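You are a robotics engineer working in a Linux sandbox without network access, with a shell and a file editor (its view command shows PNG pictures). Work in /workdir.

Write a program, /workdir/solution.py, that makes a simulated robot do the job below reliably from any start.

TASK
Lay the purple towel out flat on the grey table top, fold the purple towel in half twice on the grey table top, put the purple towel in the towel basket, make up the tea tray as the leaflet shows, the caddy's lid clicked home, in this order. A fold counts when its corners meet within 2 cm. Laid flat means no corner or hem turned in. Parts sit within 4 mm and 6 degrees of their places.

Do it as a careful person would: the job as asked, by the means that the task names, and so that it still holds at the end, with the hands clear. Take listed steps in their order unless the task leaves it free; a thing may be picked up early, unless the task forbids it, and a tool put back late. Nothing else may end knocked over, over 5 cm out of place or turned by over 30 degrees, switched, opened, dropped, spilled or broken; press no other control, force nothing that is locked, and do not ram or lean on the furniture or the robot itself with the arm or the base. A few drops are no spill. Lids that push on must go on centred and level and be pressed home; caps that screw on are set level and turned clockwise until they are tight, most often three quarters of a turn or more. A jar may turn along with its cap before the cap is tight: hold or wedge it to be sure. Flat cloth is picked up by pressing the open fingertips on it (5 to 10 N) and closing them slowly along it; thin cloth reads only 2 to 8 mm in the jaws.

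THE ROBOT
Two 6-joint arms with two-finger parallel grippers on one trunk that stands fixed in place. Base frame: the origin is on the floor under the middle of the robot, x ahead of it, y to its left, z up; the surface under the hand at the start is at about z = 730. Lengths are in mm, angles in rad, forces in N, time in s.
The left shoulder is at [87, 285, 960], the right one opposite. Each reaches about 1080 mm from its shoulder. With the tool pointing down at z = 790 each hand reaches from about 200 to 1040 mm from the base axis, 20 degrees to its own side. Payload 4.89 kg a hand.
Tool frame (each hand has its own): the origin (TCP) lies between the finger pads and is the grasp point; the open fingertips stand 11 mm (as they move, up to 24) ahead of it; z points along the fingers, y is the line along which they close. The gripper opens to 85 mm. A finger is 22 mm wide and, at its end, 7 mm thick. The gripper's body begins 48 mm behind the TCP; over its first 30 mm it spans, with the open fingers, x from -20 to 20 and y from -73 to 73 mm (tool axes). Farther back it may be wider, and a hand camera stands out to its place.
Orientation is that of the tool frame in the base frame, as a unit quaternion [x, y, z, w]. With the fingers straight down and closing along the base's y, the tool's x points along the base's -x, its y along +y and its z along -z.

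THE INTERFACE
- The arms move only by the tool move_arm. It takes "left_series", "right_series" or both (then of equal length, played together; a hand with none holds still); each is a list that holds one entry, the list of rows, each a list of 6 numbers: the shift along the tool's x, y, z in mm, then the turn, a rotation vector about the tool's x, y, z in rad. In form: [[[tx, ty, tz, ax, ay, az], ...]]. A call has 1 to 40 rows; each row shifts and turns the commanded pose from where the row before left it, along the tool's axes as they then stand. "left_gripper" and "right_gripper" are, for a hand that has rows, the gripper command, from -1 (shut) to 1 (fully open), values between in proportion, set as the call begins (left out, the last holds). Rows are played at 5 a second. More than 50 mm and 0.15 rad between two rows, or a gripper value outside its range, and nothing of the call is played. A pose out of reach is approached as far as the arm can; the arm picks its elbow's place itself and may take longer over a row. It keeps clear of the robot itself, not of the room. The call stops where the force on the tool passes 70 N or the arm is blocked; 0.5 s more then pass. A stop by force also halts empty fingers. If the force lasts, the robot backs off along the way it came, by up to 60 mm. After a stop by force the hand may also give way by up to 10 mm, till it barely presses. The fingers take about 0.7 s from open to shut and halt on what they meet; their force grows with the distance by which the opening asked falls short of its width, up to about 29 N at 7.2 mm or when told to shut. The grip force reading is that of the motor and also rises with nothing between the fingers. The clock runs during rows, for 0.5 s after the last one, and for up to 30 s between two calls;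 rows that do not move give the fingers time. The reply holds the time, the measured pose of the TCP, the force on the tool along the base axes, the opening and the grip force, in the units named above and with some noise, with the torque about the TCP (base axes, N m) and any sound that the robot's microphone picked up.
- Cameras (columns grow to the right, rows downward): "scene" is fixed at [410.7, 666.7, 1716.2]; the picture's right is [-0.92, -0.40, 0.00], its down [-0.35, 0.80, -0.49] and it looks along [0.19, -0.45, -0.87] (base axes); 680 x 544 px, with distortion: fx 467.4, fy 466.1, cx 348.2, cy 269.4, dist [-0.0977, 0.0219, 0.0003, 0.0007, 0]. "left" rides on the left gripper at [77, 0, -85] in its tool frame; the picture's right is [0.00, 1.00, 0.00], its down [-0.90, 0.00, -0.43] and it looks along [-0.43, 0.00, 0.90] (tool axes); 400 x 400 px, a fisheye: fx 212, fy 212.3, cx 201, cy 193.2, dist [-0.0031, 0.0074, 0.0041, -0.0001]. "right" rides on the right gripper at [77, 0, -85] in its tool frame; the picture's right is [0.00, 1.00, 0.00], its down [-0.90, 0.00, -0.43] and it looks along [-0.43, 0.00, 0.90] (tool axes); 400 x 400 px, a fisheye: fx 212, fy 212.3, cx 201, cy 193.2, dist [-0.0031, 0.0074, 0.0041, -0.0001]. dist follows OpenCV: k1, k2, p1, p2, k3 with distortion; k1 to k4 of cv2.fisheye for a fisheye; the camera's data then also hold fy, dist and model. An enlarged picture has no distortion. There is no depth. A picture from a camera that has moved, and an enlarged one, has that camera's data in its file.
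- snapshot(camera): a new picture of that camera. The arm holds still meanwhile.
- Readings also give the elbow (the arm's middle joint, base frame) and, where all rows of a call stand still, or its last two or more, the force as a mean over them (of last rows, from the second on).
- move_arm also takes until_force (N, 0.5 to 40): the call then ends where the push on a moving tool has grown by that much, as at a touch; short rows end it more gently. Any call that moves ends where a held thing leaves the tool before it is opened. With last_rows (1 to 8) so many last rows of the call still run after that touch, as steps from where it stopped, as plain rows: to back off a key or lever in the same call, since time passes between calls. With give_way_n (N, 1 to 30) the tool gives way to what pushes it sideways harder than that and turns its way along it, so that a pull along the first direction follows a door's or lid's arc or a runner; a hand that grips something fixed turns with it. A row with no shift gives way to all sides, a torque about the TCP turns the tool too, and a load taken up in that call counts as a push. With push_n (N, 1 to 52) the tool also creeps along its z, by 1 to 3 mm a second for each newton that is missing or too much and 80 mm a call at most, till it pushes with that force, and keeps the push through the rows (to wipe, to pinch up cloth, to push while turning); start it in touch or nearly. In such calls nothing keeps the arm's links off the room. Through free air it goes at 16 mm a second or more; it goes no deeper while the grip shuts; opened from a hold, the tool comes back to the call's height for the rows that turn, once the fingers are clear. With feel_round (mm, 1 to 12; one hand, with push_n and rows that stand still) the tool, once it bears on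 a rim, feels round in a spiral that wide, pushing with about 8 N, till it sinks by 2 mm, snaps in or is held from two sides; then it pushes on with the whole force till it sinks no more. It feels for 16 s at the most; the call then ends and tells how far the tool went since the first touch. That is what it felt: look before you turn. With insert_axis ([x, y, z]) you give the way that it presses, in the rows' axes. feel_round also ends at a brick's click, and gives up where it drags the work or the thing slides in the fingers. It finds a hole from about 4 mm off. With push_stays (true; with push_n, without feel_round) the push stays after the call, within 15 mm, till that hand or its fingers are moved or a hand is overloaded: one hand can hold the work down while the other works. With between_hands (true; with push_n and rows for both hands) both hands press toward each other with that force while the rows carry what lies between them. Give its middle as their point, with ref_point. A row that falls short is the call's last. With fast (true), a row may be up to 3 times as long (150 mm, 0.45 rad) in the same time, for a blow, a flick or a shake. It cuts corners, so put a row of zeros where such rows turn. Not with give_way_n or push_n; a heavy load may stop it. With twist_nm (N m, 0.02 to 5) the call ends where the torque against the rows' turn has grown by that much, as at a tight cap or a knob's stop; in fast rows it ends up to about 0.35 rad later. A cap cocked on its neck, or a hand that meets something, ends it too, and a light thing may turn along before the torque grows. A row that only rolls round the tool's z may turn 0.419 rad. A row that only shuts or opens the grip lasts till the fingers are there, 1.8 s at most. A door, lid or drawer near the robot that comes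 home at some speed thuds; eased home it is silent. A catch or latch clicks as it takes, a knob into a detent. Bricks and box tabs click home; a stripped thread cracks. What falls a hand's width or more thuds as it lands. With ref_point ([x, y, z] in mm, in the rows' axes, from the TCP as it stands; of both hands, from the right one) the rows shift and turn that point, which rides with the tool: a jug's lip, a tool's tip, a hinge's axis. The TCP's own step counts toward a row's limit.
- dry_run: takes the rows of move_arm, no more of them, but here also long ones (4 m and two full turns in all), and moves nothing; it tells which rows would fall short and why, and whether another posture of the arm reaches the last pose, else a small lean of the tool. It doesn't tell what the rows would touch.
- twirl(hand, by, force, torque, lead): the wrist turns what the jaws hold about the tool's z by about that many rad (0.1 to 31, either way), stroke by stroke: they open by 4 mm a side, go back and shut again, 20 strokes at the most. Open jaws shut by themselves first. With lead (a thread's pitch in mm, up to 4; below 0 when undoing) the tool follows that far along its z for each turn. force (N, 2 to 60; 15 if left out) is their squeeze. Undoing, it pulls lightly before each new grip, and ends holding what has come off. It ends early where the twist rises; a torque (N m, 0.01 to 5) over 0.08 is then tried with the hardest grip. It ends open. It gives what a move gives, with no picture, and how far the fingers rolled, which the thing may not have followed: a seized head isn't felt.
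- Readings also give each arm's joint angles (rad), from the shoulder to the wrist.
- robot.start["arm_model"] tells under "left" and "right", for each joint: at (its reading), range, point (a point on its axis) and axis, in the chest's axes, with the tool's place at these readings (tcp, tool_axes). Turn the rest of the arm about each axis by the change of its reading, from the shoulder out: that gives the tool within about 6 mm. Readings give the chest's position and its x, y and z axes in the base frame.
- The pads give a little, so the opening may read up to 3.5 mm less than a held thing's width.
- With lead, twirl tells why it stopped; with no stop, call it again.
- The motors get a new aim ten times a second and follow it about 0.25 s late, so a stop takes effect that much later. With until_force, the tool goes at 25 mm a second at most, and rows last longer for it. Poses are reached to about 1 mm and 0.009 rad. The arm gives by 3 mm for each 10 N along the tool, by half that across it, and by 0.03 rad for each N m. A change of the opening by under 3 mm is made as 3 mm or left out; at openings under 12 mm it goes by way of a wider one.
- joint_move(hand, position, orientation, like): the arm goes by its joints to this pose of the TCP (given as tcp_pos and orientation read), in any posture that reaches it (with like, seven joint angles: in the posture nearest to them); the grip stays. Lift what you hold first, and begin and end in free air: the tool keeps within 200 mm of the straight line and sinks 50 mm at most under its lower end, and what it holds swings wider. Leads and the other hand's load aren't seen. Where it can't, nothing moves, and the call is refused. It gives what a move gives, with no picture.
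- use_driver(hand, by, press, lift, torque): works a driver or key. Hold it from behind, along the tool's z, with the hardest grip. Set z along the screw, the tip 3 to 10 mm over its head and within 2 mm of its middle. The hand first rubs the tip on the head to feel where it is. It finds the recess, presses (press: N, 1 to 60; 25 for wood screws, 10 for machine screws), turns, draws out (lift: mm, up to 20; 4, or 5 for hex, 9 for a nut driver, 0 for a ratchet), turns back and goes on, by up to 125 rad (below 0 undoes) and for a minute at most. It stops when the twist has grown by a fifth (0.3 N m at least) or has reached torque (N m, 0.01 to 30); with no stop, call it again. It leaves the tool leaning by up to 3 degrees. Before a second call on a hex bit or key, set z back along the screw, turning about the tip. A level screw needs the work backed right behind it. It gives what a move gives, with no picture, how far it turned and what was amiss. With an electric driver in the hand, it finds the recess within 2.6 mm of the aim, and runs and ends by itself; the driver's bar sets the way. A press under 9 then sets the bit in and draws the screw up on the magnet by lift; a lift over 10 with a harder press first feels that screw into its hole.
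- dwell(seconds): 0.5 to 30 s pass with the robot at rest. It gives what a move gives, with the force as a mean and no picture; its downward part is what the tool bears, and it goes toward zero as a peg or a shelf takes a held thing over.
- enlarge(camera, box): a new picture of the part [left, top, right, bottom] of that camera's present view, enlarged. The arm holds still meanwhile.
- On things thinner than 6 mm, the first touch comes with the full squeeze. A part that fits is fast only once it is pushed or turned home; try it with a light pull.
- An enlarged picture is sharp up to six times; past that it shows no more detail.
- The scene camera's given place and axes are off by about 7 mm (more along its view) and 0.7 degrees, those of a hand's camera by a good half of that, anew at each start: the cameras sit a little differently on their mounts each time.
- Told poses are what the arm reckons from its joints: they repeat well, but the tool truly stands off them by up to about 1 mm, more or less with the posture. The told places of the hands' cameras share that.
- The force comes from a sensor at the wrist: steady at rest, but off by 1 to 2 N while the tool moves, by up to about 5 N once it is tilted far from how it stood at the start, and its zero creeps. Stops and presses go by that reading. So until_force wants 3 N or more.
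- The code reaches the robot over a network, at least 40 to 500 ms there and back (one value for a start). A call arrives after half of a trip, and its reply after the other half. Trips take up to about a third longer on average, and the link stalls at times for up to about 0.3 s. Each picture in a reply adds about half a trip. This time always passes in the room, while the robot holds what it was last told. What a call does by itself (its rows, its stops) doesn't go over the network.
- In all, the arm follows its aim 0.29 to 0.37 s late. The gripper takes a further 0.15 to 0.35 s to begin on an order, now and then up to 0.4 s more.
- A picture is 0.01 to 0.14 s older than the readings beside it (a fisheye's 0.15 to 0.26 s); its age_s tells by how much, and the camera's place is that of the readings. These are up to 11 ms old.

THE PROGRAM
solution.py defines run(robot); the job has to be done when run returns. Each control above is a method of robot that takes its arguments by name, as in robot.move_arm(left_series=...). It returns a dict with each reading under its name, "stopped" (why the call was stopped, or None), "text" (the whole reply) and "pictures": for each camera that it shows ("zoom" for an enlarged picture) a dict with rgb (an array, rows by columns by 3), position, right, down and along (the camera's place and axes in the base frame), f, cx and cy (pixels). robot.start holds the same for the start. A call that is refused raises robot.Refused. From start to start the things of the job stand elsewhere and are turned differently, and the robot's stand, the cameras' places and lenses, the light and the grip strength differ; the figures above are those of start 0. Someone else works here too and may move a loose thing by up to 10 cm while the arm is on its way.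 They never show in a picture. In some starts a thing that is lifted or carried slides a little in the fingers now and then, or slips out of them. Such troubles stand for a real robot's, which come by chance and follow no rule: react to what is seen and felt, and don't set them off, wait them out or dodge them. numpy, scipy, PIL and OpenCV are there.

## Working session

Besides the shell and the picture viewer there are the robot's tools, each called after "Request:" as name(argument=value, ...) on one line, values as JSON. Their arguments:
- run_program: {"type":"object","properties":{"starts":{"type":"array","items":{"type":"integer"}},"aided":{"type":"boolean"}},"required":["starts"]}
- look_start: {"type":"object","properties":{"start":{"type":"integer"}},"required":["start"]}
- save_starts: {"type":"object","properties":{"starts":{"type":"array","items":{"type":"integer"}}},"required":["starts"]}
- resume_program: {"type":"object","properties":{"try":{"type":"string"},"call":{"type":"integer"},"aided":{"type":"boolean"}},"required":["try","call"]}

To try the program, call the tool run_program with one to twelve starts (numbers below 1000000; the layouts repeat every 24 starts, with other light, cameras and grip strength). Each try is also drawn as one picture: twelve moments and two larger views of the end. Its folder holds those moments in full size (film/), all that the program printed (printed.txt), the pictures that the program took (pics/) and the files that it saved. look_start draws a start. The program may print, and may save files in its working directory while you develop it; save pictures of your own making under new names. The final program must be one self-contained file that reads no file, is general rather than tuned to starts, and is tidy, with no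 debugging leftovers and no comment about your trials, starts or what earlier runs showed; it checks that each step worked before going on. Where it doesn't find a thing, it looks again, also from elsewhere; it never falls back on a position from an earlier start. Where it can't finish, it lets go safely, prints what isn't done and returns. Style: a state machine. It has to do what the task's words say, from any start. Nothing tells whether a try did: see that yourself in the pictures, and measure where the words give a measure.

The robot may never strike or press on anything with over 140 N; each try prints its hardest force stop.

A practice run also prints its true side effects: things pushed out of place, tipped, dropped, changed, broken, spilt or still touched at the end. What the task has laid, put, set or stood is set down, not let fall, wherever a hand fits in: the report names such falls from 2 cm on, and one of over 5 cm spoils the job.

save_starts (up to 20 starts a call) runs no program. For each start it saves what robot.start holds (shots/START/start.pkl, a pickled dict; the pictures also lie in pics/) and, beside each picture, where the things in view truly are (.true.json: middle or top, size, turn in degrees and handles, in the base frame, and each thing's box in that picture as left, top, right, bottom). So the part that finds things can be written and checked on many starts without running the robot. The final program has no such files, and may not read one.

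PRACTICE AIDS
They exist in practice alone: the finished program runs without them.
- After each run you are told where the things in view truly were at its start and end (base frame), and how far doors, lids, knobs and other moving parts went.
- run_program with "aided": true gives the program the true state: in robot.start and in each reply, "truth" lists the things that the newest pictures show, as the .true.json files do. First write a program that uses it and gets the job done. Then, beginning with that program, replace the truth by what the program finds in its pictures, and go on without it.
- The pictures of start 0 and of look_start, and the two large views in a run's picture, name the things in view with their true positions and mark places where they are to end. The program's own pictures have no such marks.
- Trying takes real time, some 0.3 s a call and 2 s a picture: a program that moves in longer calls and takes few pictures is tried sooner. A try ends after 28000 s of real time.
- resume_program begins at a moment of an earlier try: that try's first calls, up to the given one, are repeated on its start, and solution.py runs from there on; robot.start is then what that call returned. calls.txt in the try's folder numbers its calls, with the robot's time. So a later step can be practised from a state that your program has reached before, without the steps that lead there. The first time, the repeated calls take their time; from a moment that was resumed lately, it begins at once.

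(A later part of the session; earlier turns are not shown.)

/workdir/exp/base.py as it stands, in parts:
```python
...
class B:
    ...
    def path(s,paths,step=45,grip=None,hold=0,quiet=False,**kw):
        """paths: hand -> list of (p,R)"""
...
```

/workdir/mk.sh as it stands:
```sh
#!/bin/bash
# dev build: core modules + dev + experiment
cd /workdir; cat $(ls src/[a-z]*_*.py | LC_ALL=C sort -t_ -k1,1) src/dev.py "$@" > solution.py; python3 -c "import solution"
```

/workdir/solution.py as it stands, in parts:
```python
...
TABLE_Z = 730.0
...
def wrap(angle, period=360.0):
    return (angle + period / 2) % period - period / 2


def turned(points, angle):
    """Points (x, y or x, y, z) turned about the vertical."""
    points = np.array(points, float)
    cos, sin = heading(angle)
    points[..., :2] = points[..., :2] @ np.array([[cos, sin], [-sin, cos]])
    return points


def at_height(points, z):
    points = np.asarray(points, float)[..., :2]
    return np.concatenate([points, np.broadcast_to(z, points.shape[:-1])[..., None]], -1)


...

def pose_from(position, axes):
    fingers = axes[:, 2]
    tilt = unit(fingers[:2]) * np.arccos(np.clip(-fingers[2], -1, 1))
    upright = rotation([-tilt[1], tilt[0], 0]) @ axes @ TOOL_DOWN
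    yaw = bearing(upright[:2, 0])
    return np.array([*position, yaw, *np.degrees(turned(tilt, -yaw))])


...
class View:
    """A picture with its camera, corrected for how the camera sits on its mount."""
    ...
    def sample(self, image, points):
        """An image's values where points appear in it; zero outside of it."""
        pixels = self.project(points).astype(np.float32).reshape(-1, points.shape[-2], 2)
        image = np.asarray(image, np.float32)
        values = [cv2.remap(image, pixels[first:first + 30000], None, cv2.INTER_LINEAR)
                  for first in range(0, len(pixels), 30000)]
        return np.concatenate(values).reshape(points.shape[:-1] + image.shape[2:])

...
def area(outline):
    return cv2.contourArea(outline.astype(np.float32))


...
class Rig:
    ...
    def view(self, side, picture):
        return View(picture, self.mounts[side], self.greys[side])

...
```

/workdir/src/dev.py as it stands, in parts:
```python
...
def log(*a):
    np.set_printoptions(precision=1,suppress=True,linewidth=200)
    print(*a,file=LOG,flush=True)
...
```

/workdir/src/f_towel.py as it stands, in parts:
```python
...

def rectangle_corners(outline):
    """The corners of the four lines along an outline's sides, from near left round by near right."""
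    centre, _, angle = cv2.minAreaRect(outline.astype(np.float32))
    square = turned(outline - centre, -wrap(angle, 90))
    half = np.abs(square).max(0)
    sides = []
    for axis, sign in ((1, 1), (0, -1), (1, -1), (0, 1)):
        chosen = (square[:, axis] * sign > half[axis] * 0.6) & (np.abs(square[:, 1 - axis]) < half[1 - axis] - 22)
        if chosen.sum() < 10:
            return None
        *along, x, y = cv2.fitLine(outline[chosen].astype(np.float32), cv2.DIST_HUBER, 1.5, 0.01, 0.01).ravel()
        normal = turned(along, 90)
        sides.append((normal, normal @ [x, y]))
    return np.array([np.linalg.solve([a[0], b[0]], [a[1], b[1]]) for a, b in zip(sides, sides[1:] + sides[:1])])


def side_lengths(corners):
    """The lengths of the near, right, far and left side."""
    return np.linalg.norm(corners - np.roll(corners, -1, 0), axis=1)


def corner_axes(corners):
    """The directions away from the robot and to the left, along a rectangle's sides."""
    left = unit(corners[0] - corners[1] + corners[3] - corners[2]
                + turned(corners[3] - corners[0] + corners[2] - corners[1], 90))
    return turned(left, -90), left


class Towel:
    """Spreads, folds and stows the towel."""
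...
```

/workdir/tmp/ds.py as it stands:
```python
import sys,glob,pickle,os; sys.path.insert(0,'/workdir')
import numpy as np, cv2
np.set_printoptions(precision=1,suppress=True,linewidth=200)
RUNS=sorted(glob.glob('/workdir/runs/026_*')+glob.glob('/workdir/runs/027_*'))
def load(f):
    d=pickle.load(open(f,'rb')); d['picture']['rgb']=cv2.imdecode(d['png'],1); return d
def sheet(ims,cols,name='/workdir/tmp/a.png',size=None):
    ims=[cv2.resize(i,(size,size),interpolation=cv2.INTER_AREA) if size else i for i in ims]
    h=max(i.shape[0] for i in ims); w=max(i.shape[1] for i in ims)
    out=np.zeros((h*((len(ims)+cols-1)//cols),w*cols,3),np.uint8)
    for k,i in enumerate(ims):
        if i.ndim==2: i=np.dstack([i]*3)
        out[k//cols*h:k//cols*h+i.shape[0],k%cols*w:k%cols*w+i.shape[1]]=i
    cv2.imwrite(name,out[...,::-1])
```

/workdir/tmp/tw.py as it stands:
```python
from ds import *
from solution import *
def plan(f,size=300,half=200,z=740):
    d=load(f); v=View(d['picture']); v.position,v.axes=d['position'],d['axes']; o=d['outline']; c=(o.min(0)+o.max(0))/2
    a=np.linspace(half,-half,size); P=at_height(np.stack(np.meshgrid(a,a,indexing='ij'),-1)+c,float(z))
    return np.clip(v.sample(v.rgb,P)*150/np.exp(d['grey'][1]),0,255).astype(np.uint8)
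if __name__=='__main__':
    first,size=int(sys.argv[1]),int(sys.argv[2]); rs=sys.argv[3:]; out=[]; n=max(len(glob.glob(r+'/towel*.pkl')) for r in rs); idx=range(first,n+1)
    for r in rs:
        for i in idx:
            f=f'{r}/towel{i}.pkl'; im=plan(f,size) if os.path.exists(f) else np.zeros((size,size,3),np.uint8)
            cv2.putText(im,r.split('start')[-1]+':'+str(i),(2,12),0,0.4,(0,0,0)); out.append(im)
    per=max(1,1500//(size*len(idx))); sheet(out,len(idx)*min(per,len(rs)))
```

View /workdir/tmp/a.png

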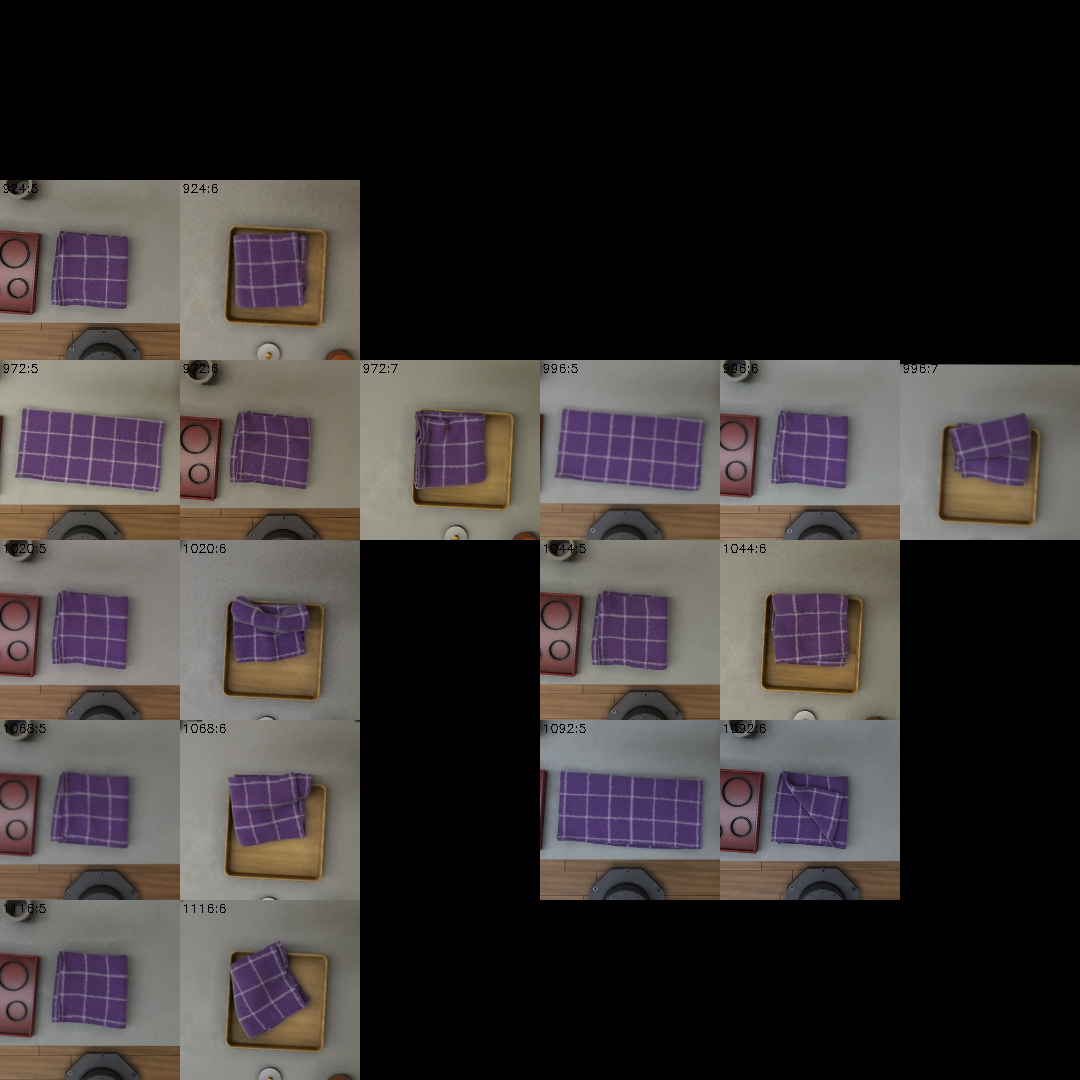

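```bash
cd /workdir; python3 - <<'EOF'
import glob,re,numpy as np,ast
for d in sorted(glob.glob('runs/03[23]_*')):
    L=open(d+'/log.txt').read().split('\n')
    g=lambda p,i=0:[l for l in L if l.startswith(p)][i]
    arr=lambda l:np.array(ast.literal_eval(re.search(r'\[\[.*?\]\]',l).group(0)),float)[:,:2]
    try: F,V,S,W=arr(g('TOWEL flat')),arr(g('corners')),arr(g('TOWEL fold1')),arr(g('corners',1))
    except Exception: continue
    I=lambda a:np.round(a).astype(int).tolist()
    print(d[-4:],'vis-true',I(V-F),'drag',I(S[:2]-F[:2]),'res',I(S[3]-S[0]),I(S[2]-S[1]),'strip vis',I(W[:2]-S[:2]))
EOF
python3 tmp/tw.py 3 250 runs/033_start{924,1020,1068,1092} >/dev/null && python3 - <<'EOF'
import sys; sys.path.insert(0,'/workdir/tmp')
from tw import *
out=[plan(f'/workdir/runs/033_start{s}/towel{i}.pkl',370,180,733) for s,i in((924,3),(1020,3),(1068,3),(1092,4),(924,4),(1020,4),(1068,4),(1092,5))]
sheet(out,4)
EOF
```

```text
t588 vis-true [[-2, 2], [-9, 0], [1, 1], [7, 2]] drag [[17, -1], [12, 0]] res [5, 2] [-7, 3] strip vis [[-1, 8], [-11, 5]]
1020 vis-true [[-1, 0], [-5, -1], [3, 2], [4, 0]] drag [[24, 2], [5, 5]] res [3, 1] [-2, 2] strip vis [[-2, 5], [-4, 1]]
1044 vis-true [[-1, 1], [-5, -1], [-2, -6], [7, -2]] drag [[14, 0], [18, 1]] res [8, 6] [-2, 8] strip vis [[-1, 10], [-7, 3]]
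1068 vis-true [[-3, 1], [-12, 0], [2, 6], [5, 1]] drag [[20, 4], [9, 6]] res [0, -6] [-9, -5] strip vis [[-5, -1], [-16, -7]]
1092 vis-true [[-5, 0], [-6, -2], [2, 3], [5, 3]] drag [[16, 5], [2, 7]] res [-1, -9] [0, -5] strip vis [[-3, -3], [-6, -8]]
1116 vis-true [[-2, 1], [-9, -1], [1, -1], [6, 0]] drag [[23, 3], [17, 5]] res [3, -2] [-3, -1] strip vis [[-3, 2], [-10, -3]]
t924 vis-true [[-2, 0], [-4, -3], [4, -7], [4, -1]] drag [[15, -2], [23, -2]] res [7, 5] [-1, 6] strip vis [[0, 7], [-8, 0]]
t972 vis-true [[-4, 2], [-8, 0], [-1, 0], [5, 0]] drag [[24, 5], [6, 7]] res [2, 2] [-15, 4] strip vis [[-1, 5], [-16, 2]]
t996 vis-true [[-5, 2], [-8, 0], [4, 0], [9, -1]] drag [[21, 4], [8, 4]] res [3, 4] [-12, 6] strip vis [[1, 7], [-17, 4]]
```

```bash
cd /workdir; python3 - <<'EOF'
p='src/f_towel.py'; s=open(p).read()
i=s.index('def rectangle_corners'); j=s.index('def side_lengths')
s=s[:i]+'''def rectangle_corners(outline):
    """The corners of a four-sided outline, from near left round by near right; None if one is missing."""
    centre, _, angle = cv2.minAreaRect(outline.astype(np.float32))
    angle = wrap(angle, 90)
    corners = []
    for signs in np.array([(-1, 1), (-1, -1), (1, -1), (1, 1)]):
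        points = turned(outline - centre, -angle) * signs
        inward = points[points.sum(1).argmax()] - points
        hems = [points[(np.abs(inward[:, axis]) < 12) & (np.abs(inward[:, 1 - axis] - 22) < 14), axis]
                for axis in (0, 1)]
        if min(map(len, hems)) < 10:
            return None
        corners.append(centre + turned([np.median(hem) for hem in hems] * signs, angle))
    return np.array(corners)


def disorder(view, corners, z):
    """How much of the pattern inside a rectangle runs askew, in its worst quarter."""
    u, v = np.meshgrid(*[np.linspace(0.06, 0.94, 96)] * 2)
    points = np.stack([(1 - u) * (1 - v), u * (1 - v), u * v, (1 - u) * v], -1) @ corners
    light = cv2.GaussianBlur(view.sample(view.tones[..., 1], at_height(points, TABLE_Z + z)), (0, 0), 1.3)
    along, across = np.gradient(light)
    tensor = cv2.GaussianBlur(np.dstack([along * across, along ** 2 + across ** 2]), (0, 0), 2)
    tensor[..., 0] = 2 * np.abs(tensor[..., 0])
    quarters = cv2.resize(tensor, (2, 2), interpolation=cv2.INTER_AREA)
    return float((quarters[..., 0] / quarters[..., 1]).max())


'''+s[j:]
open(p,'w').write(s)
EOF
./mk.sh exp/t2.py; cat > tmp/c1.py <<'EOF'
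from ds import *
from solution import *
import re,ast
I=lambda a:np.round(a).astype(int).tolist()
for r in sorted(glob.glob('/workdir/runs/029_*')+glob.glob('/workdir/runs/03[23]_*')):
    L=open(r+'/log.txt').read().split('\n'); T=[l for l in L if l.startswith(('TOWEL flat','TOWEL fold','CORNERS fold2','CORNERS FINAL'))]
    fs=sorted(glob.glob(r+'/towel*.pkl'))[-len(T):] if T else []
    o=[]
    for f,l,z in zip(fs,T,(5,10,18,22)):
        d=load(f); v=View(d['picture'],grey=d['grey']); v.position,v.axes=d['position'],d['axes']; k=rectangle_corners(d['outline'])
        if k is None: o.append('None'); continue
        e=''
        if 'TOWEL f' in l and 'fold2' not in l:
            t=np.array(ast.literal_eval(re.search(r'\[\[.*?\]\]',l).group(0)),float)[:,:2]; e=I((k-t)[:4 if 'flat' in l else 2].ravel())
        o.append(f"{e} L{I(side_lengths(k))} d{disorder(v,k,z):.2f} f{area(d['outline'])/area(k):.2f}".replace(', ',','))
    if o: print(r[-4:],' | '.join(o))
EOF
cd tmp; python3 c1.py; grep -h -A14 "TOWEL fold1" ../runs/033_start1092/log.txt | cut -c1-100 | tail -12; for s in 924 972 996 1020 1044 1068 1092 1116; do awk '/TOWEL fold1/{f=1} /CORNERS fold2/{f=0} f&&/^   #/{if($3=="r"||$3=="l")printf "%s%s ",$3,$13}' ../runs/033_start$s/log.txt; echo; done
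```

```text
rt36 [0,2,-2,0,7,0,5,1] L[319,307,308,315] d0.18 f1.00 | [-4,-2,-10,-6] L[321,157,319,155] d0.19 f0.99 |  L[167,156,156,155] d0.43 f1.00
t588 [-1,2,-4,0,4,1,4,2] L[319,309,308,315] d0.17 f1.01 | [1,6,-9,3] L[319,156,319,153] d0.18 f1.00 |  L[188,159,180,150] d0.21 f1.00
1020 [1,0,-2,1,8,5,4,1] L[317,306,301,315] d0.18 f1.01 | [2,3,-2,1] L[319,157,317,153] d0.17 f1.00 |  L[163,159,157,160] d0.24 f1.00 | None
1044 [0,1,-2,0,-2,-4,5,0] L[319,315,313,314] d0.16 f1.01 | [2,8,-6,3] L[322,156,321,155] d0.19 f1.00 |  L[165,161,159,164] d0.24 f0.99 |  L[159,155,163,150] d0.25 f1.00
1068 [-1,1,-5,1,4,5,3,2] L[318,304,305,315] d0.20 f1.01 | [-3,-2,-13,-5] L[320,157,318,154] d0.17 f1.00 |  L[170,158,156,156] d0.25 f0.99 |  L[150,141,179,155] d0.36 f0.97
1092 [-1,0,-3,0,7,5,3,2] L[319,308,302,315] d0.19 f1.01 | [-2,-2,-2,-7] L[322,155,320,156] d0.20 f1.00 |  L[166,157,156,159] d0.43 f0.99
1116 [0,1,-4,-1,4,1,4,0] L[320,307,306,315] d0.17 f1.01 | [1,1,-7,-2] L[319,155,316,153] d0.16 f1.01 |  L[164,161,155,156] d0.23 f0.99 |  L[153,154,128,167] d0.35 f1.00
t924 [-1,0,-2,-3,4,-7,3,0] L[320,317,316,316] d0.15 f1.00 | [1,5,-6,0] L[322,156,320,154] d0.19 f1.00 |  L[166,159,157,164] d0.24 f0.99 |  L[147,159,158,158] d0.26 f0.99
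t972 [-1,2,-4,1,4,-1,5,1] L[318,307,307,315] d0.18 f1.00 | [0,5,-16,3] L[319,157,318,154] d0.17 f1.00 |  L[171,157,165,157] d0.26 f0.99 |  L[153,152,147,165] d0.29 f0.99
t996 [-1,2,-5,0,6,2,5,0] L[319,305,307,315] d0.19 f1.01 | [2,7,-16,4] L[321,158,320,154] d0.18 f1.00 |  L[163,158,156,158] d0.21 f0.99 | None
   #170 382.3 r [519.7, -192.8, 759.4, -3.7, 0.2, 9.2] F[0.8, 0.0, 0.2] w44.4 g0.1 j10   
   #171 383.8 r [519.7, -192.8, 755.6, -3.7, 0.2, 9.0] F[-1.5, -0.9, 8.3] w44.7 g1.4 j11 {'push_n': 
   #172 385.3 r [520.4, -187.5, 757.5, -3.3, 0.2, 13.0] F[-0.1, -4.1, 8.0] w28.8 g1.9 j9 {'push_n': 
   #173 387.3 r [521.0, -183.8, 757.2, -3.4, 0.2, 20.8] F[-0.6, -1.8, 6.4] w15.9 g0.1 j6 {'push_n': 
   #174 389.4 r [520.8, -180.2, 756.3, -3.4, 0.3, 20.8] F[1.0, -3.1, 6.1] w10.8 g22.5 j6 {'push_n': 
   #175 391.1 r [509.9, -171.2, 762.6, -3.4, 24.7, 0.3] F[0.7, -0.7, 1.5] w10.8 g21.6 j20   
   #176 396.3 l [633.1, -195.9, 825.6, -3.6, -0.2, 9.0] F[-0.3, -0.6, 0.2] w44.4 g0.1 j37   
   #177 397.6 l [634.5, -194.1, 759.6, -3.6, -0.0, 9.0] F[-0.1, -0.5, -0.1] w44.4 g0.1 j37   
   #178 399.1 l [634.3, -193.6, 755.4, -3.6, -0.0, 8.6] F[-0.3, -1.7, 8.1] w45.3 g1.5 j37 {'push_n':
   #179 400.5 l [634.8, -189.1, 757.3, -3.7, 0.1, 12.6] F[-0.7, -5.2, 7.1] w29.1 g1.9 j37 {'push_n':
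   #180 402.6 l [634.5, -185.6, 757.2, -3.7, 0.2, 19.9] F[0.1, -3.9, 4.5] w15.6 g1.5 j40 {'push_n': 
   #181 404.7 l [634.5, -181.7, 757.5, -3.7, 0.3, 20.3] F[-1.9, -2.8, 7.3] w9.3 g20.5 j40 {'push_n':
rw43.6 rw44.0 rw44.4 rw26.8 rw15.6 rw7.3 rw6.4 lw44.4 lw44.4 lw45.1 lw29.3 lw15.6 lw9.9 lw9.7 rw6.4 lw30.4 rw30.4 lw30.4 rw30.4 rw30.4 lw84.7 
rw44.1 rw44.1 rw44.4 rw26.4 rw14.5 rw8.7 rw8.1 lw44.1 lw44.1 lw44.4 lw26.1 lw15.9 lw6.7 lw6.7 rw7.5 lw29.6 rw29.6 lw29.6 rw29.6 rw29.6 lw85.3 
rw44.1 rw44.1 rw44.7 rw28.4 rw15.7 rw6.7 rw6.4 lw44.1 lw44.1 lw44.4 lw26.4 lw15.1 lw7.5 lw7.2 rw6.1 lw29.9 rw29.9 lw29.9 rw29.9 rw29.9 lw84.7 
rw44.9 rw44.9 rw45.1 rw28.8 rw15.1 rw8.4 rw7.7 lw43.9 lw43.9 lw44.4 lw26.4 lw13.9 lw7.2 lw6.7 rw7.2 lw30.0 rw30.0 lw30.0 rw30.0 rw30.0 lw85.2 
rw44.8 rw44.8 rw45.6 rw27.6 rw16.8 rw7.6 rw6.4 lw44.4 lw44.4 lw44.8 lw28.8 lw16.0 lw7.2 lw6.4 rw6.4 lw30.4 rw30.4 lw30.4 rw30.4 rw30.4 lw85.2 
rw44.5 rw44.5 rw44.8 rw28.5 rw14.1 rw9.0 rw5.8 lw44.2 lw44.2 lw44.5 lw26.2 lw14.4 lw8.0 lw7.7 rw5.1 lw30.4 rw30.4 lw30.4 rw30.4 rw30.4 lw85.1 
rw44.4 rw44.4 rw44.7 rw28.8 rw15.9 rw10.8 rw10.8 lw44.4 lw44.4 lw45.3 lw29.1 lw15.6 lw9.3 lw7.5 rw10.8 lw29.7 rw29.7 lw29.7 rw29.7 rw29.7 lw85.2 
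rw44.4 rw44.4 rw44.9 rw28.7 rw16.0 rw10.4 rw10.0 lw44.4 lw44.4 lw45.6 lw27.5 lw16.0 lw8.0 lw7.1 rw10.0 lw30.4 rw29.9 lw30.4 rw29.9 rw29.9 lw85.2 
```

```bash
cd /workdir && ls -la src exp tmp | head -100 && wc -l src/*.py && cat mk.sh
```

```text
exp:
total 96
drwxr-xr-x 2 agent agent 4096 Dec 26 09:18 .
drwxr-xr-x 9 agent agent 4096 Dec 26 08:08 ..
-rw-r--r-- 1 agent agent 1227 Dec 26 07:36 asm.py
-rw-r--r-- 1 agent agent 7983 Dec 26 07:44 base.py
-rw-r--r-- 1 agent agent 2350 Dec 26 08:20 data1.py
-rw-r--r-- 1 agent agent 1082 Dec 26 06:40 e1.py
-rw-r--r-- 1 agent agent  658 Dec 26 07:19 e10.py
-rw-r--r-- 1 agent agent 1021 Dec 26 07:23 e11.py
-rw-r--r-- 1 agent agent 1284 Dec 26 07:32 e12.py
-rw-r--r-- 1 agent agent  888 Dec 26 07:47 e13.py
-rw-r--r-- 1 agent agent 2263 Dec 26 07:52 e14.py
-rw-r--r-- 1 agent agent  487 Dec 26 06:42 e2.py
-rw-r--r-- 1 agent agent 1262 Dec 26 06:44 e3.py
-rw-r--r-- 1 agent agent  431 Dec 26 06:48 e4.py
-rw-r--r-- 1 agent agent 1036 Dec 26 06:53 e5.py
-rw-r--r-- 1 agent agent 1597 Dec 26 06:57 e6.py
-rw-r--r-- 1 agent agent  510 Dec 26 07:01 e7.py
-rw-r--r-- 1 agent agent  677 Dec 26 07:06 e8.py
-rw-r--r-- 1 agent agent  821 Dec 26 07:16 e9.py
-rw-r--r-- 1 agent agent  813 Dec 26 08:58 r1.py
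-rw-r--r-- 1 agent agent 1770 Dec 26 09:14 r2.py
-rw-r--r-- 1 agent agent  881 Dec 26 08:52 t1.py
-rw-r--r-- 1 agent agent 3187 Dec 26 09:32 t2.py

src:
total 104
drwxr-xr-x 2 agent agent  4096 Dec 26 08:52 .
drwxr-xr-x 9 agent agent  4096 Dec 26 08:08 ..
-rw-r--r-- 1 agent agent 10200 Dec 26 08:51 a2_view.py
-rw-r--r-- 1 agent agent  8051 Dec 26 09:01 a3_things.py
-rw-r--r-- 1 agent agent  3175 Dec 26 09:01 a4_world.py
-rw-r--r-- 1 agent agent  4865 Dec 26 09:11 a_geometry.py
-rw-r--r-- 1 agent agent  9071 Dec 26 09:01 b_rig.py
-rw-r--r-- 1 agent agent  9268 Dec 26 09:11 c_survey.py
-rw-r--r-- 1 agent agent  6386 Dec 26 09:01 d_plan.py
-rw-r--r-- 1 agent agent  4052 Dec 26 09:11 dev.py
-rw-r--r-- 1 agent agent  8471 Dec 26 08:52 e_parts.py
-rw-r--r-- 1 agent agent 11492 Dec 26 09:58 f_towel.py
-rw-r--r-- 1 agent agent  3601 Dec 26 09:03 g_job.py

tmp:
total 17272
drwxr-xr-x 2 agent agent    4096 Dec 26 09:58 .
drwxr-xr-x 9 agent agent    4096 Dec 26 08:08 ..
-rw-r--r-- 1 agent agent 1432729 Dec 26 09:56 a.png
-rw-r--r-- 1 agent agent 2271427 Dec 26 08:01 b.png
-rw-r--r-- 1 agent agent  932022 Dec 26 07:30 c.png
-rw-r--r-- 1 agent agent     979 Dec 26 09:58 c1.py
-rw-r--r-- 1 agent agent     788 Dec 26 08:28 ds.py
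-rw-r--r-- 1 agent agent     734 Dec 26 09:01 l1.py
-rw-r--r-- 1 agent agent     309 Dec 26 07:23 last8.py
-rw-r--r-- 1 agent agent     243 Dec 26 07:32 ld.py
-rw-r--r-- 1 agent agent     565 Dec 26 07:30 leaf.py
-rw-r--r-- 1 agent agent     656 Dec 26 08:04 m.py
-rw-r--r-- 1 agent agent 3342502 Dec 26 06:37 m0.png
-rw-r--r-- 1 agent agent 3311957 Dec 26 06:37 m12.png
-rw-r--r-- 1 agent agent 3181318 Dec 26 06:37 m18.png
-rw-r--r-- 1 agent agent 3080421 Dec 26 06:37 m6.png
-rw-r--r-- 1 agent agent     381 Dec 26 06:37 mont.py
-rw-r--r-- 1 agent agent    2487 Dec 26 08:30 mounts.pkl
-rw-r--r-- 1 agent agent    1318 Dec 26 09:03 o1.txt
-rw-r--r-- 1 agent agent    1756 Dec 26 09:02 o2.txt
-rw-r--r-- 1 agent agent    1510 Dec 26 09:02 p1.py
-rw-r--r-- 1 agent agent    1813 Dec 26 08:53 p2.py
-rw-r--r-- 1 agent agent     697 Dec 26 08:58 p3.py
-rw-r--r-- 1 agent agent    1888 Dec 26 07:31 plan24.py
-rw-r--r-- 1 agent agent     599 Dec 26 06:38 tile.py
-rw-r--r-- 1 agent agent     543 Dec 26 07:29 tray_meas.py
-rw-r--r-- 1 agent agent     881 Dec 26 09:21 tw.py
-rw-r--r-- 1 agent agent    1562 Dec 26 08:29 v1.py
-rw-r--r-- 1 agent agent    2214 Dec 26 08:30 v2.py
-rw-r--r-- 1 agent agent     980 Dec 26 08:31 v3.py
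-rw-r--r-- 1 agent agent    3074 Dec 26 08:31 v4.py
-rw-r--r-- 1 agent agent    1089 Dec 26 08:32 v5.py
-rw-r--r-- 1 agent agent    2176 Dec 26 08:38 v6.py
-rw-r--r-- 1 agent agent    1086 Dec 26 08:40 v7.py
-rw-r--r-- 1 agent agent    1688 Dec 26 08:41 v8.py
-rw-r--r-- 1 agent agent     826 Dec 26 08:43 v9.py
  208 src/a2_view.py
  172 src/a3_things.py
   72 src/a4_world.py
  146 src/a_geometry.py
  196 src/b_rig.py
  177 src/c_survey.py
  136 src/d_plan.py
   62 src/dev.py
  168 src/e_parts.py
  231 src/f_towel.py
   70 src/g_job.py
 1638 total
#!/bin/bash
# dev build: core modules + dev + experiment
cd /workdir; cat $(ls src/[a-z]*_*.py | LC_ALL=C sort -t_ -k1,1) src/dev.py "$@" > solution.py; python3 -c "import solution"
```

```bash
cd /workdir && cat src/a_geometry.py src/a2_view.py
```

```text
"""Fold the purple towel into its basket, then make up the tea tray.

Lengths are in mm and angles in degrees, in the robot's base frame. A tool pose
is [x, y, z, yaw, lean, roll]: with all angles zero the fingers point straight
down and close along y. Lean tips them toward the yawed x, roll toward the yawed y.
"""
from dataclasses import dataclass
from itertools import product

import cv2
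import numpy as np
from scipy.optimize import least_squares
from scipy.spatial.transform import Rotation

SIDES = ("left", "right")
OTHER = {"left": "right", "right": "left"}
UP = np.array([0.0, 0.0, 1.0])
TOOL_DOWN = np.diag([-1.0, 1.0, -1.0])
CAMERA_ON_TOOL = np.array([77.0, 0.0, -85.0])
FULL_OPEN = 85.0
TABLE_Z = 730.0
TABLE_LENGTH = 1360.0
TABLE_MARGIN = 10.0


class Trouble(Exception):
    """A step did not work and has to be tried afresh."""


class Replan(Trouble):
    """A step has to be planned anew, but what is known of the table still holds."""


# ---------------------------------------------------------------- geometry

def unit(vector):
    vector = np.asarray(vector, float)
    return vector / max(np.linalg.norm(vector), 1e-9)


def distance(a, b):
    return float(np.linalg.norm(np.asarray(a, float)[:2] - np.asarray(b, float)[:2]))


def heading(angle):
    angle = np.radians(angle)
    return np.stack([np.cos(angle), np.sin(angle)], -1)


def bearing(vector):
    return float(np.degrees(np.arctan2(vector[1], vector[0])))


def wrap(angle, period=360.0):
    return (angle + period / 2) % period - period / 2


def turned(points, angle):
    """Points (x, y or x, y, z) turned about the vertical."""
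    points = np.array(points, float)
    cos, sin = heading(angle)
    points[..., :2] = points[..., :2] @ np.array([[cos, sin], [-sin, cos]])
    return points


def at_height(points, z):
    points = np.asarray(points, float)[..., :2]
    return np.concatenate([points, np.broadcast_to(z, points.shape[:-1])[..., None]], -1)


def segment_gap(points, a, b):
    """Distance of points from the line segment a-b, in plan."""
    offsets = np.asarray(points, float)[..., :2] - a[:2]
    along = b[:2] - a[:2]
    share = np.clip(offsets @ along / max(along @ along, 1e-9), 0, 1)
    return np.linalg.norm(offsets - share[..., None] * along, axis=-1)


def box_gap(points, centre, yaw, half):
    """Distance of points from a rectangle, in plan; negative inside."""
    excess = np.abs(turned(np.asarray(points, float)[..., :2] - centre[:2], -yaw)) - half
    return np.linalg.norm(np.maximum(excess, 0), axis=-1) + np.minimum(excess.max(-1), 0)


def rotation(vector):
    return cv2.Rodrigues(np.array(vector, float))[0]


def tool_axes(pose):
    yaw, lean, roll = np.radians(pose[3:])
    return rotation([0, 0, yaw]) @ rotation([roll, -lean, 0]) @ TOOL_DOWN


def pose_from(position, axes):
    fingers = axes[:, 2]
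    tilt = unit(fingers[:2]) * np.arccos(np.clip(-fingers[2], -1, 1))
    upright = rotation([-tilt[1], tilt[0], 0]) @ axes @ TOOL_DOWN
    yaw = bearing(upright[:2, 0])
    return np.array([*position, yaw, *np.degrees(turned(tilt, -yaw))])


def shifted(pose, shift):
    return np.concatenate([pose[:3] + shift, pose[3:]])


def with_height(pose, z):
    return shifted(pose, UP * (z - pose[2]))


def backed_off(pose, length):
    return shifted(pose, -length * tool_axes(pose)[:, 2])


def carried(pose, start, end):
    """A pose moved along with a thing that goes from one place (x, y, z, yaw) to another."""
    turn = end[3] - start[3]
    return np.array([*(end[:3] + turned(pose[:3] - start[:3], turn)), pose[3] + turn, *pose[4:]])


def local_point(place, offset):
    """A point given in a thing's own frame, in the base frame."""
    return place[:3] + turned(offset, place[3])


def tips_ahead(width):
    """How far the fingertips stand ahead of the TCP at an opening."""
    return float(np.interp(width, [0, 20, 40, 60, 85], [24, 23.5, 21.5, 18, 11]))


def tip_pose(tip, width, yaw, lean=0.0, roll=0.0):
    """The tool pose that puts the middle of the fingertips at a point."""
    return backed_off(np.array([*tip, yaw, lean, roll], float), tips_ahead(width))


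def gripper_points(width):
    """Points on the gripper's hull, in tool axes."""
    half, tip = width / 2, tips_ahead(width)
    rows = [(11, half + 1, tip), (11, half + 7, tip), (8, half + 14, tip - 6),
            (11, half + 7, tip - 20), (8, half + 14, tip - 22), (13, half + 14, tip - 40),
            (15, half + 33, tip - 45), (15, (half + 105) / 2, tip - 68), (15, 71, tip - 88),
            (20, 20, -48), (38, 20, -100), (20, 38, -100), (45, 20, -170), (20, 45, -170)]
    points = [(sx * x, sy * y, z) for x, y, z in rows for sx in (-1, 0, 1) for sy in (-1, 1)]
    camera = [(63, -93), (85, -82), (100, -110), (-31, -83), (-57, -83)]
    return np.array(points + [(x, y, z) for x, z in camera for y in (-19, 0, 19)], float)


# ------------------------------------------------------------------ pictures

# Colours as a range of hue and a least saturation, both taken against the table's grey.
COLOURS = {"purple": (-100, -35, 0.15), "red": (-30, 15, 0.14), "clay": (5, 32, 0.18),
           "copper": (32, 60, 0.22), "warm": (10, 110, 0.16), "yellow": (55, 110, 0.16),
           "green": (120, 205, 0.11)}


class View:
    """A picture with its camera, corrected for how the camera sits on its mount."""

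    def __init__(self, picture, mount=np.zeros(6), grey=None):
        self.picture = picture
        self.rgb = np.asarray(picture["rgb"])
        axes = np.array([picture["right"], picture["down"], picture["along"]], float).T
        self.position = picture["position"] + axes @ mount[:3]
        self.axes = axes @ rotation(np.radians(mount[3:]))
        self.focal = np.array([picture["f"], picture.get("fy", picture["f"])], float)
        self.middle = np.array([picture["cx"], picture["cy"]], float)
        self.fisheye = picture["dist"] if picture.get("model") == "fisheye" else None
        self.tones = np.log(cv2.GaussianBlur(self.rgb.astype(np.float32), (0, 0), 0.8) + 12)
        self.grey = self._commonest_grey() if grey is None else grey
        self.masks = {}

    def _commonest_grey(self):
        tones = self.tones.reshape(-1, 3)
        tones = tones[tones[:, 1] > np.median(tones[:, 1]) - 0.3]
        tints = -np.diff(tones, axis=1)
        tint = np.array([0.05, 0.09])
        for window in (0.22, 0.12, 0.06, 0.04):
            apart = np.linalg.norm(tints - tint, axis=1)
            near = apart <= max(window, apart.min())
            tint = np.median(tints[near], 0)
        return np.median(tones[near, 1]) + np.array([tint[0], 0, -tint[1]])

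    def mask(self, colour):
        """Where the picture has one of COLOURS, is "plain" or "dark", or has "no ..." of these."""
        if colour not in self.masks:
            red, green, blue = np.moveaxis(self.tones - self.grey, -1, 0)
            saturation = np.hypot(red - green, green - blue)
            if colour.startswith("no "):
                found = self.mask(colour[3:]) == 0
            elif colour == "dark":
                found = green < -0.55
            elif colour == "plain":
                found = saturation < 0.17
            else:
                first, last, least = COLOURS[colour]
                hue = np.degrees(np.arctan2(green - blue, red - green))
                found = ((hue - first) % 360 < last - first) & (saturation > least)
            self.masks[colour] = found.astype(np.float32)
        return self.masks[colour]

    def project(self, points):
        local = (np.asarray(points, float) - self.position) @ self.axes
        if self.fisheye is None:
            return local[..., :2] / np.maximum(local[..., 2:], 1e-3) * self.focal + self.middle
        off_axis = np.linalg.norm(local[..., :2], axis=-1, keepdims=True) + 1e-9
        angle = np.arctan2(off_axis, local[..., 2:])
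        bent = angle * np.polyval([*self.fisheye[::-1], 1], angle ** 2)
        return local[..., :2] / off_axis * bent * self.focal + self.middle

    def sample(self, image, points):
        """An image's values where points appear in it; zero outside of it."""
        pixels = self.project(points).astype(np.float32).reshape(-1, points.shape[-2], 2)
        image = np.asarray(image, np.float32)
        values = [cv2.remap(image, pixels[first:first + 30000], None, cv2.INTER_LINEAR)
                  for first in range(0, len(pixels), 30000)]
        return np.concatenate(values).reshape(points.shape[:-1] + image.shape[2:])

    def shows(self, points, margin=2):
        pixels = self.project(points)
        return np.all((pixels > margin) & (pixels < self.rgb.shape[0] - 1 - margin), -1)

    def share(self, colour, points):
        """The share of points that have a colour; zero unless half of them are in view."""
        seen = self.shows(points).sum(-1)
        having = self.sample(self.mask(colour), points).sum(-1)
        return np.where(2 * seen >= points.shape[-2], having / np.maximum(seen, 1), 0)

    def edge_strength(self, points, normals, blur, signed=False):
        """How clearly the picture changes (if signed: brightens) along the normals, up to 1."""
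        ahead, behind = points + normals * blur, points - normals * blur
        step = self.sample(self.tones, ahead) - self.sample(self.tones, behind)
        step = step.mean(-1) if signed else np.linalg.norm(step, axis=-1)
        return step / (np.abs(step) + 0.2) * self.shows(ahead) * self.shows(behind)

    def fit(self, shape, place, span, turn_span=0.0, depth_span=4.0):
        """Move a shape's outline onto the picture's edges, coarse to fine. A place is (x, y, z, yaw).

        Gives the place at its first height, how clear the edges are, and how much
        farther along the line of sight the outline's size says that it is.
        """
        outline = shape.outline
        lift = UP * outline[0, :, 2].mean()
        middle, yaw, depth = place[:3] + lift, place[3], 0.0
        sight = np.linalg.norm(middle - self.position)
        pixel = sight / self.focal[0]
        size = np.linalg.norm(outline[0, :, :2], axis=-1).max()
        step = min(span / 4, 1.2 + size / 100)
        while True:
            turn_step, depth_step = np.degrees(step / size), step * sight / size / 2
            grid = np.meshgrid(ticks(span, step), ticks(span, step))
            middles = middle + at_height(np.stack(grid, -1).reshape(-1, 2), 0.0)
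            trials = []
            for turn, deeper in product(yaw + ticks(turn_span, turn_step),
                                        depth + ticks(depth_span, depth_step)):
                points, normals = turned(outline, turn)
                origins = middles + (middles - self.position) * deeper / sight - lift
                scores = self.edge_strength(points + origins[:, None], normals,
                                            max(step * 0.7, pixel), shape.signed).mean(-1)
                trials.append((scores.max(), tuple(middles[scores.argmax()]), turn, deeper))
            score, middle, yaw, depth = max(trials)
            if step < 0.2:
                break
            span, turn_span, depth_span = step, min(turn_step, turn_span), min(depth_step, depth_span)
            step /= 2.5
        points, normals = turned(outline, yaw)
        points = points + middle + (middle - self.position) * depth / sight - lift
        clutter = self.edge_strength(points, turned(normals, 90), pixel, shape.signed).mean()
        return np.array([*(middle - lift), yaw]), score - clutter, depth

    def find(self, shape, centre, radius, count=1):
        """The best places of a shape round a point (x, y, z of its foot), with their scores."""
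        grid = np.meshgrid(*[ticks(radius, shape.spacing)] * 2)
        spots = centre[:3] + at_height(np.stack(grid, -1).reshape(-1, 2), 0.0)
        spots = spots[self.shows(spots + UP * shape.outline[0, :, 2].mean())]
        found = []
        for yaw in np.arange(0, shape.period or 1, shape.turn_step or 1):
            left, merit = spots, np.ones(len(spots))
            for colour, points, least in shape.patches:
                if len(left):
                    share = self.share(colour, turned(points, yaw) + left[:, None])
                    left, merit = left[share >= least], (merit * np.minimum(share / least, 1.25))[share >= least]
            if len(left):
                points, normals = turned(shape.outline, yaw)
                merit *= self.edge_strength(points + left[:, None], normals,
                                            shape.spacing * 0.6, shape.signed).mean(-1)
                found += [(value, *spot, yaw) for value, spot in zip(merit, left)]
        found = np.array(sorted(found, reverse=True)).reshape(-1, 5)[:, 1:]
        results = []
        while len(found) and len(results) < count + 2:
            place, score, _ = self.fit(shape, found[0], shape.spacing * 1.2, shape.turn_step)
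            results.append((place, score))
            found = found[(np.linalg.norm(found[:, :2] - found[0, :2], axis=1) > shape.spacing * 2.5)
                          | (np.abs(wrap(found[:, 3] - found[0, 3])) > 45)]
        best = []
        for place, score in sorted(results, key=lambda result: -result[1]):
            if score > shape.least_score and all(distance(place, other) > 40 for other, _ in best):
                best.append((place, score))
        return best[:count]


def ticks(span, step):
    count = np.ceil(span / step - 1e-6)
    return np.linspace(-span, span, int(2 * count + 1))


def circle(radius, z, centre=(0, 0), count=48):
    """An outline: points and the normals at them."""
    normals = at_height(heading(np.arange(count) * 360 / count), 0.0)
    return np.array([normals * radius + [*centre, z], normals])


def rectangle(half, z, centre=(0, 0), spacing=8.0, corner=3.0):
    sides = []
    for quarter in range(4):
        depth, length = half[quarter % 2], half[1 - quarter % 2] - corner
        along = np.linspace(-length, length, int(2 * length / spacing) + 2)
        sides.append(turned([[(depth, y, z) for y in along], [(1, 0, 0)] * len(along)], 90 * quarter))
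    outline = joined(*sides)
    outline[0, :, :2] += centre
    return outline


def dark_ring(inner, outer, z, centre):
    inside = circle(inner, z, centre, 24)
    return joined(np.array([inside[0], -inside[1]]), circle(outer, z, centre, 24))


def joined(*outlines):
    return np.concatenate(outlines, 1)


def ring(inner, outer, z, count=24):
    """Points spread evenly over a level ring or disc."""
    order = np.arange(count)
    radii = np.sqrt(inner ** 2 + (outer ** 2 - inner ** 2) * (order + 0.5) / count)
    return at_height(heading(order * 137.5) * radii[:, None], z)


def line(start, end, count=8):
    return np.linspace(start, end, count, dtype=float)


@dataclass
class Shape:
    """How a thing looks from above: its edges, and patches of (colour, points, least share)."""

    outline: np.ndarray
    patches: list
    signed: bool = False
    least_score: float = 0.25
    spacing: float = 4.0
    period: float = 0.0
    turn_step: float = 0.0
```

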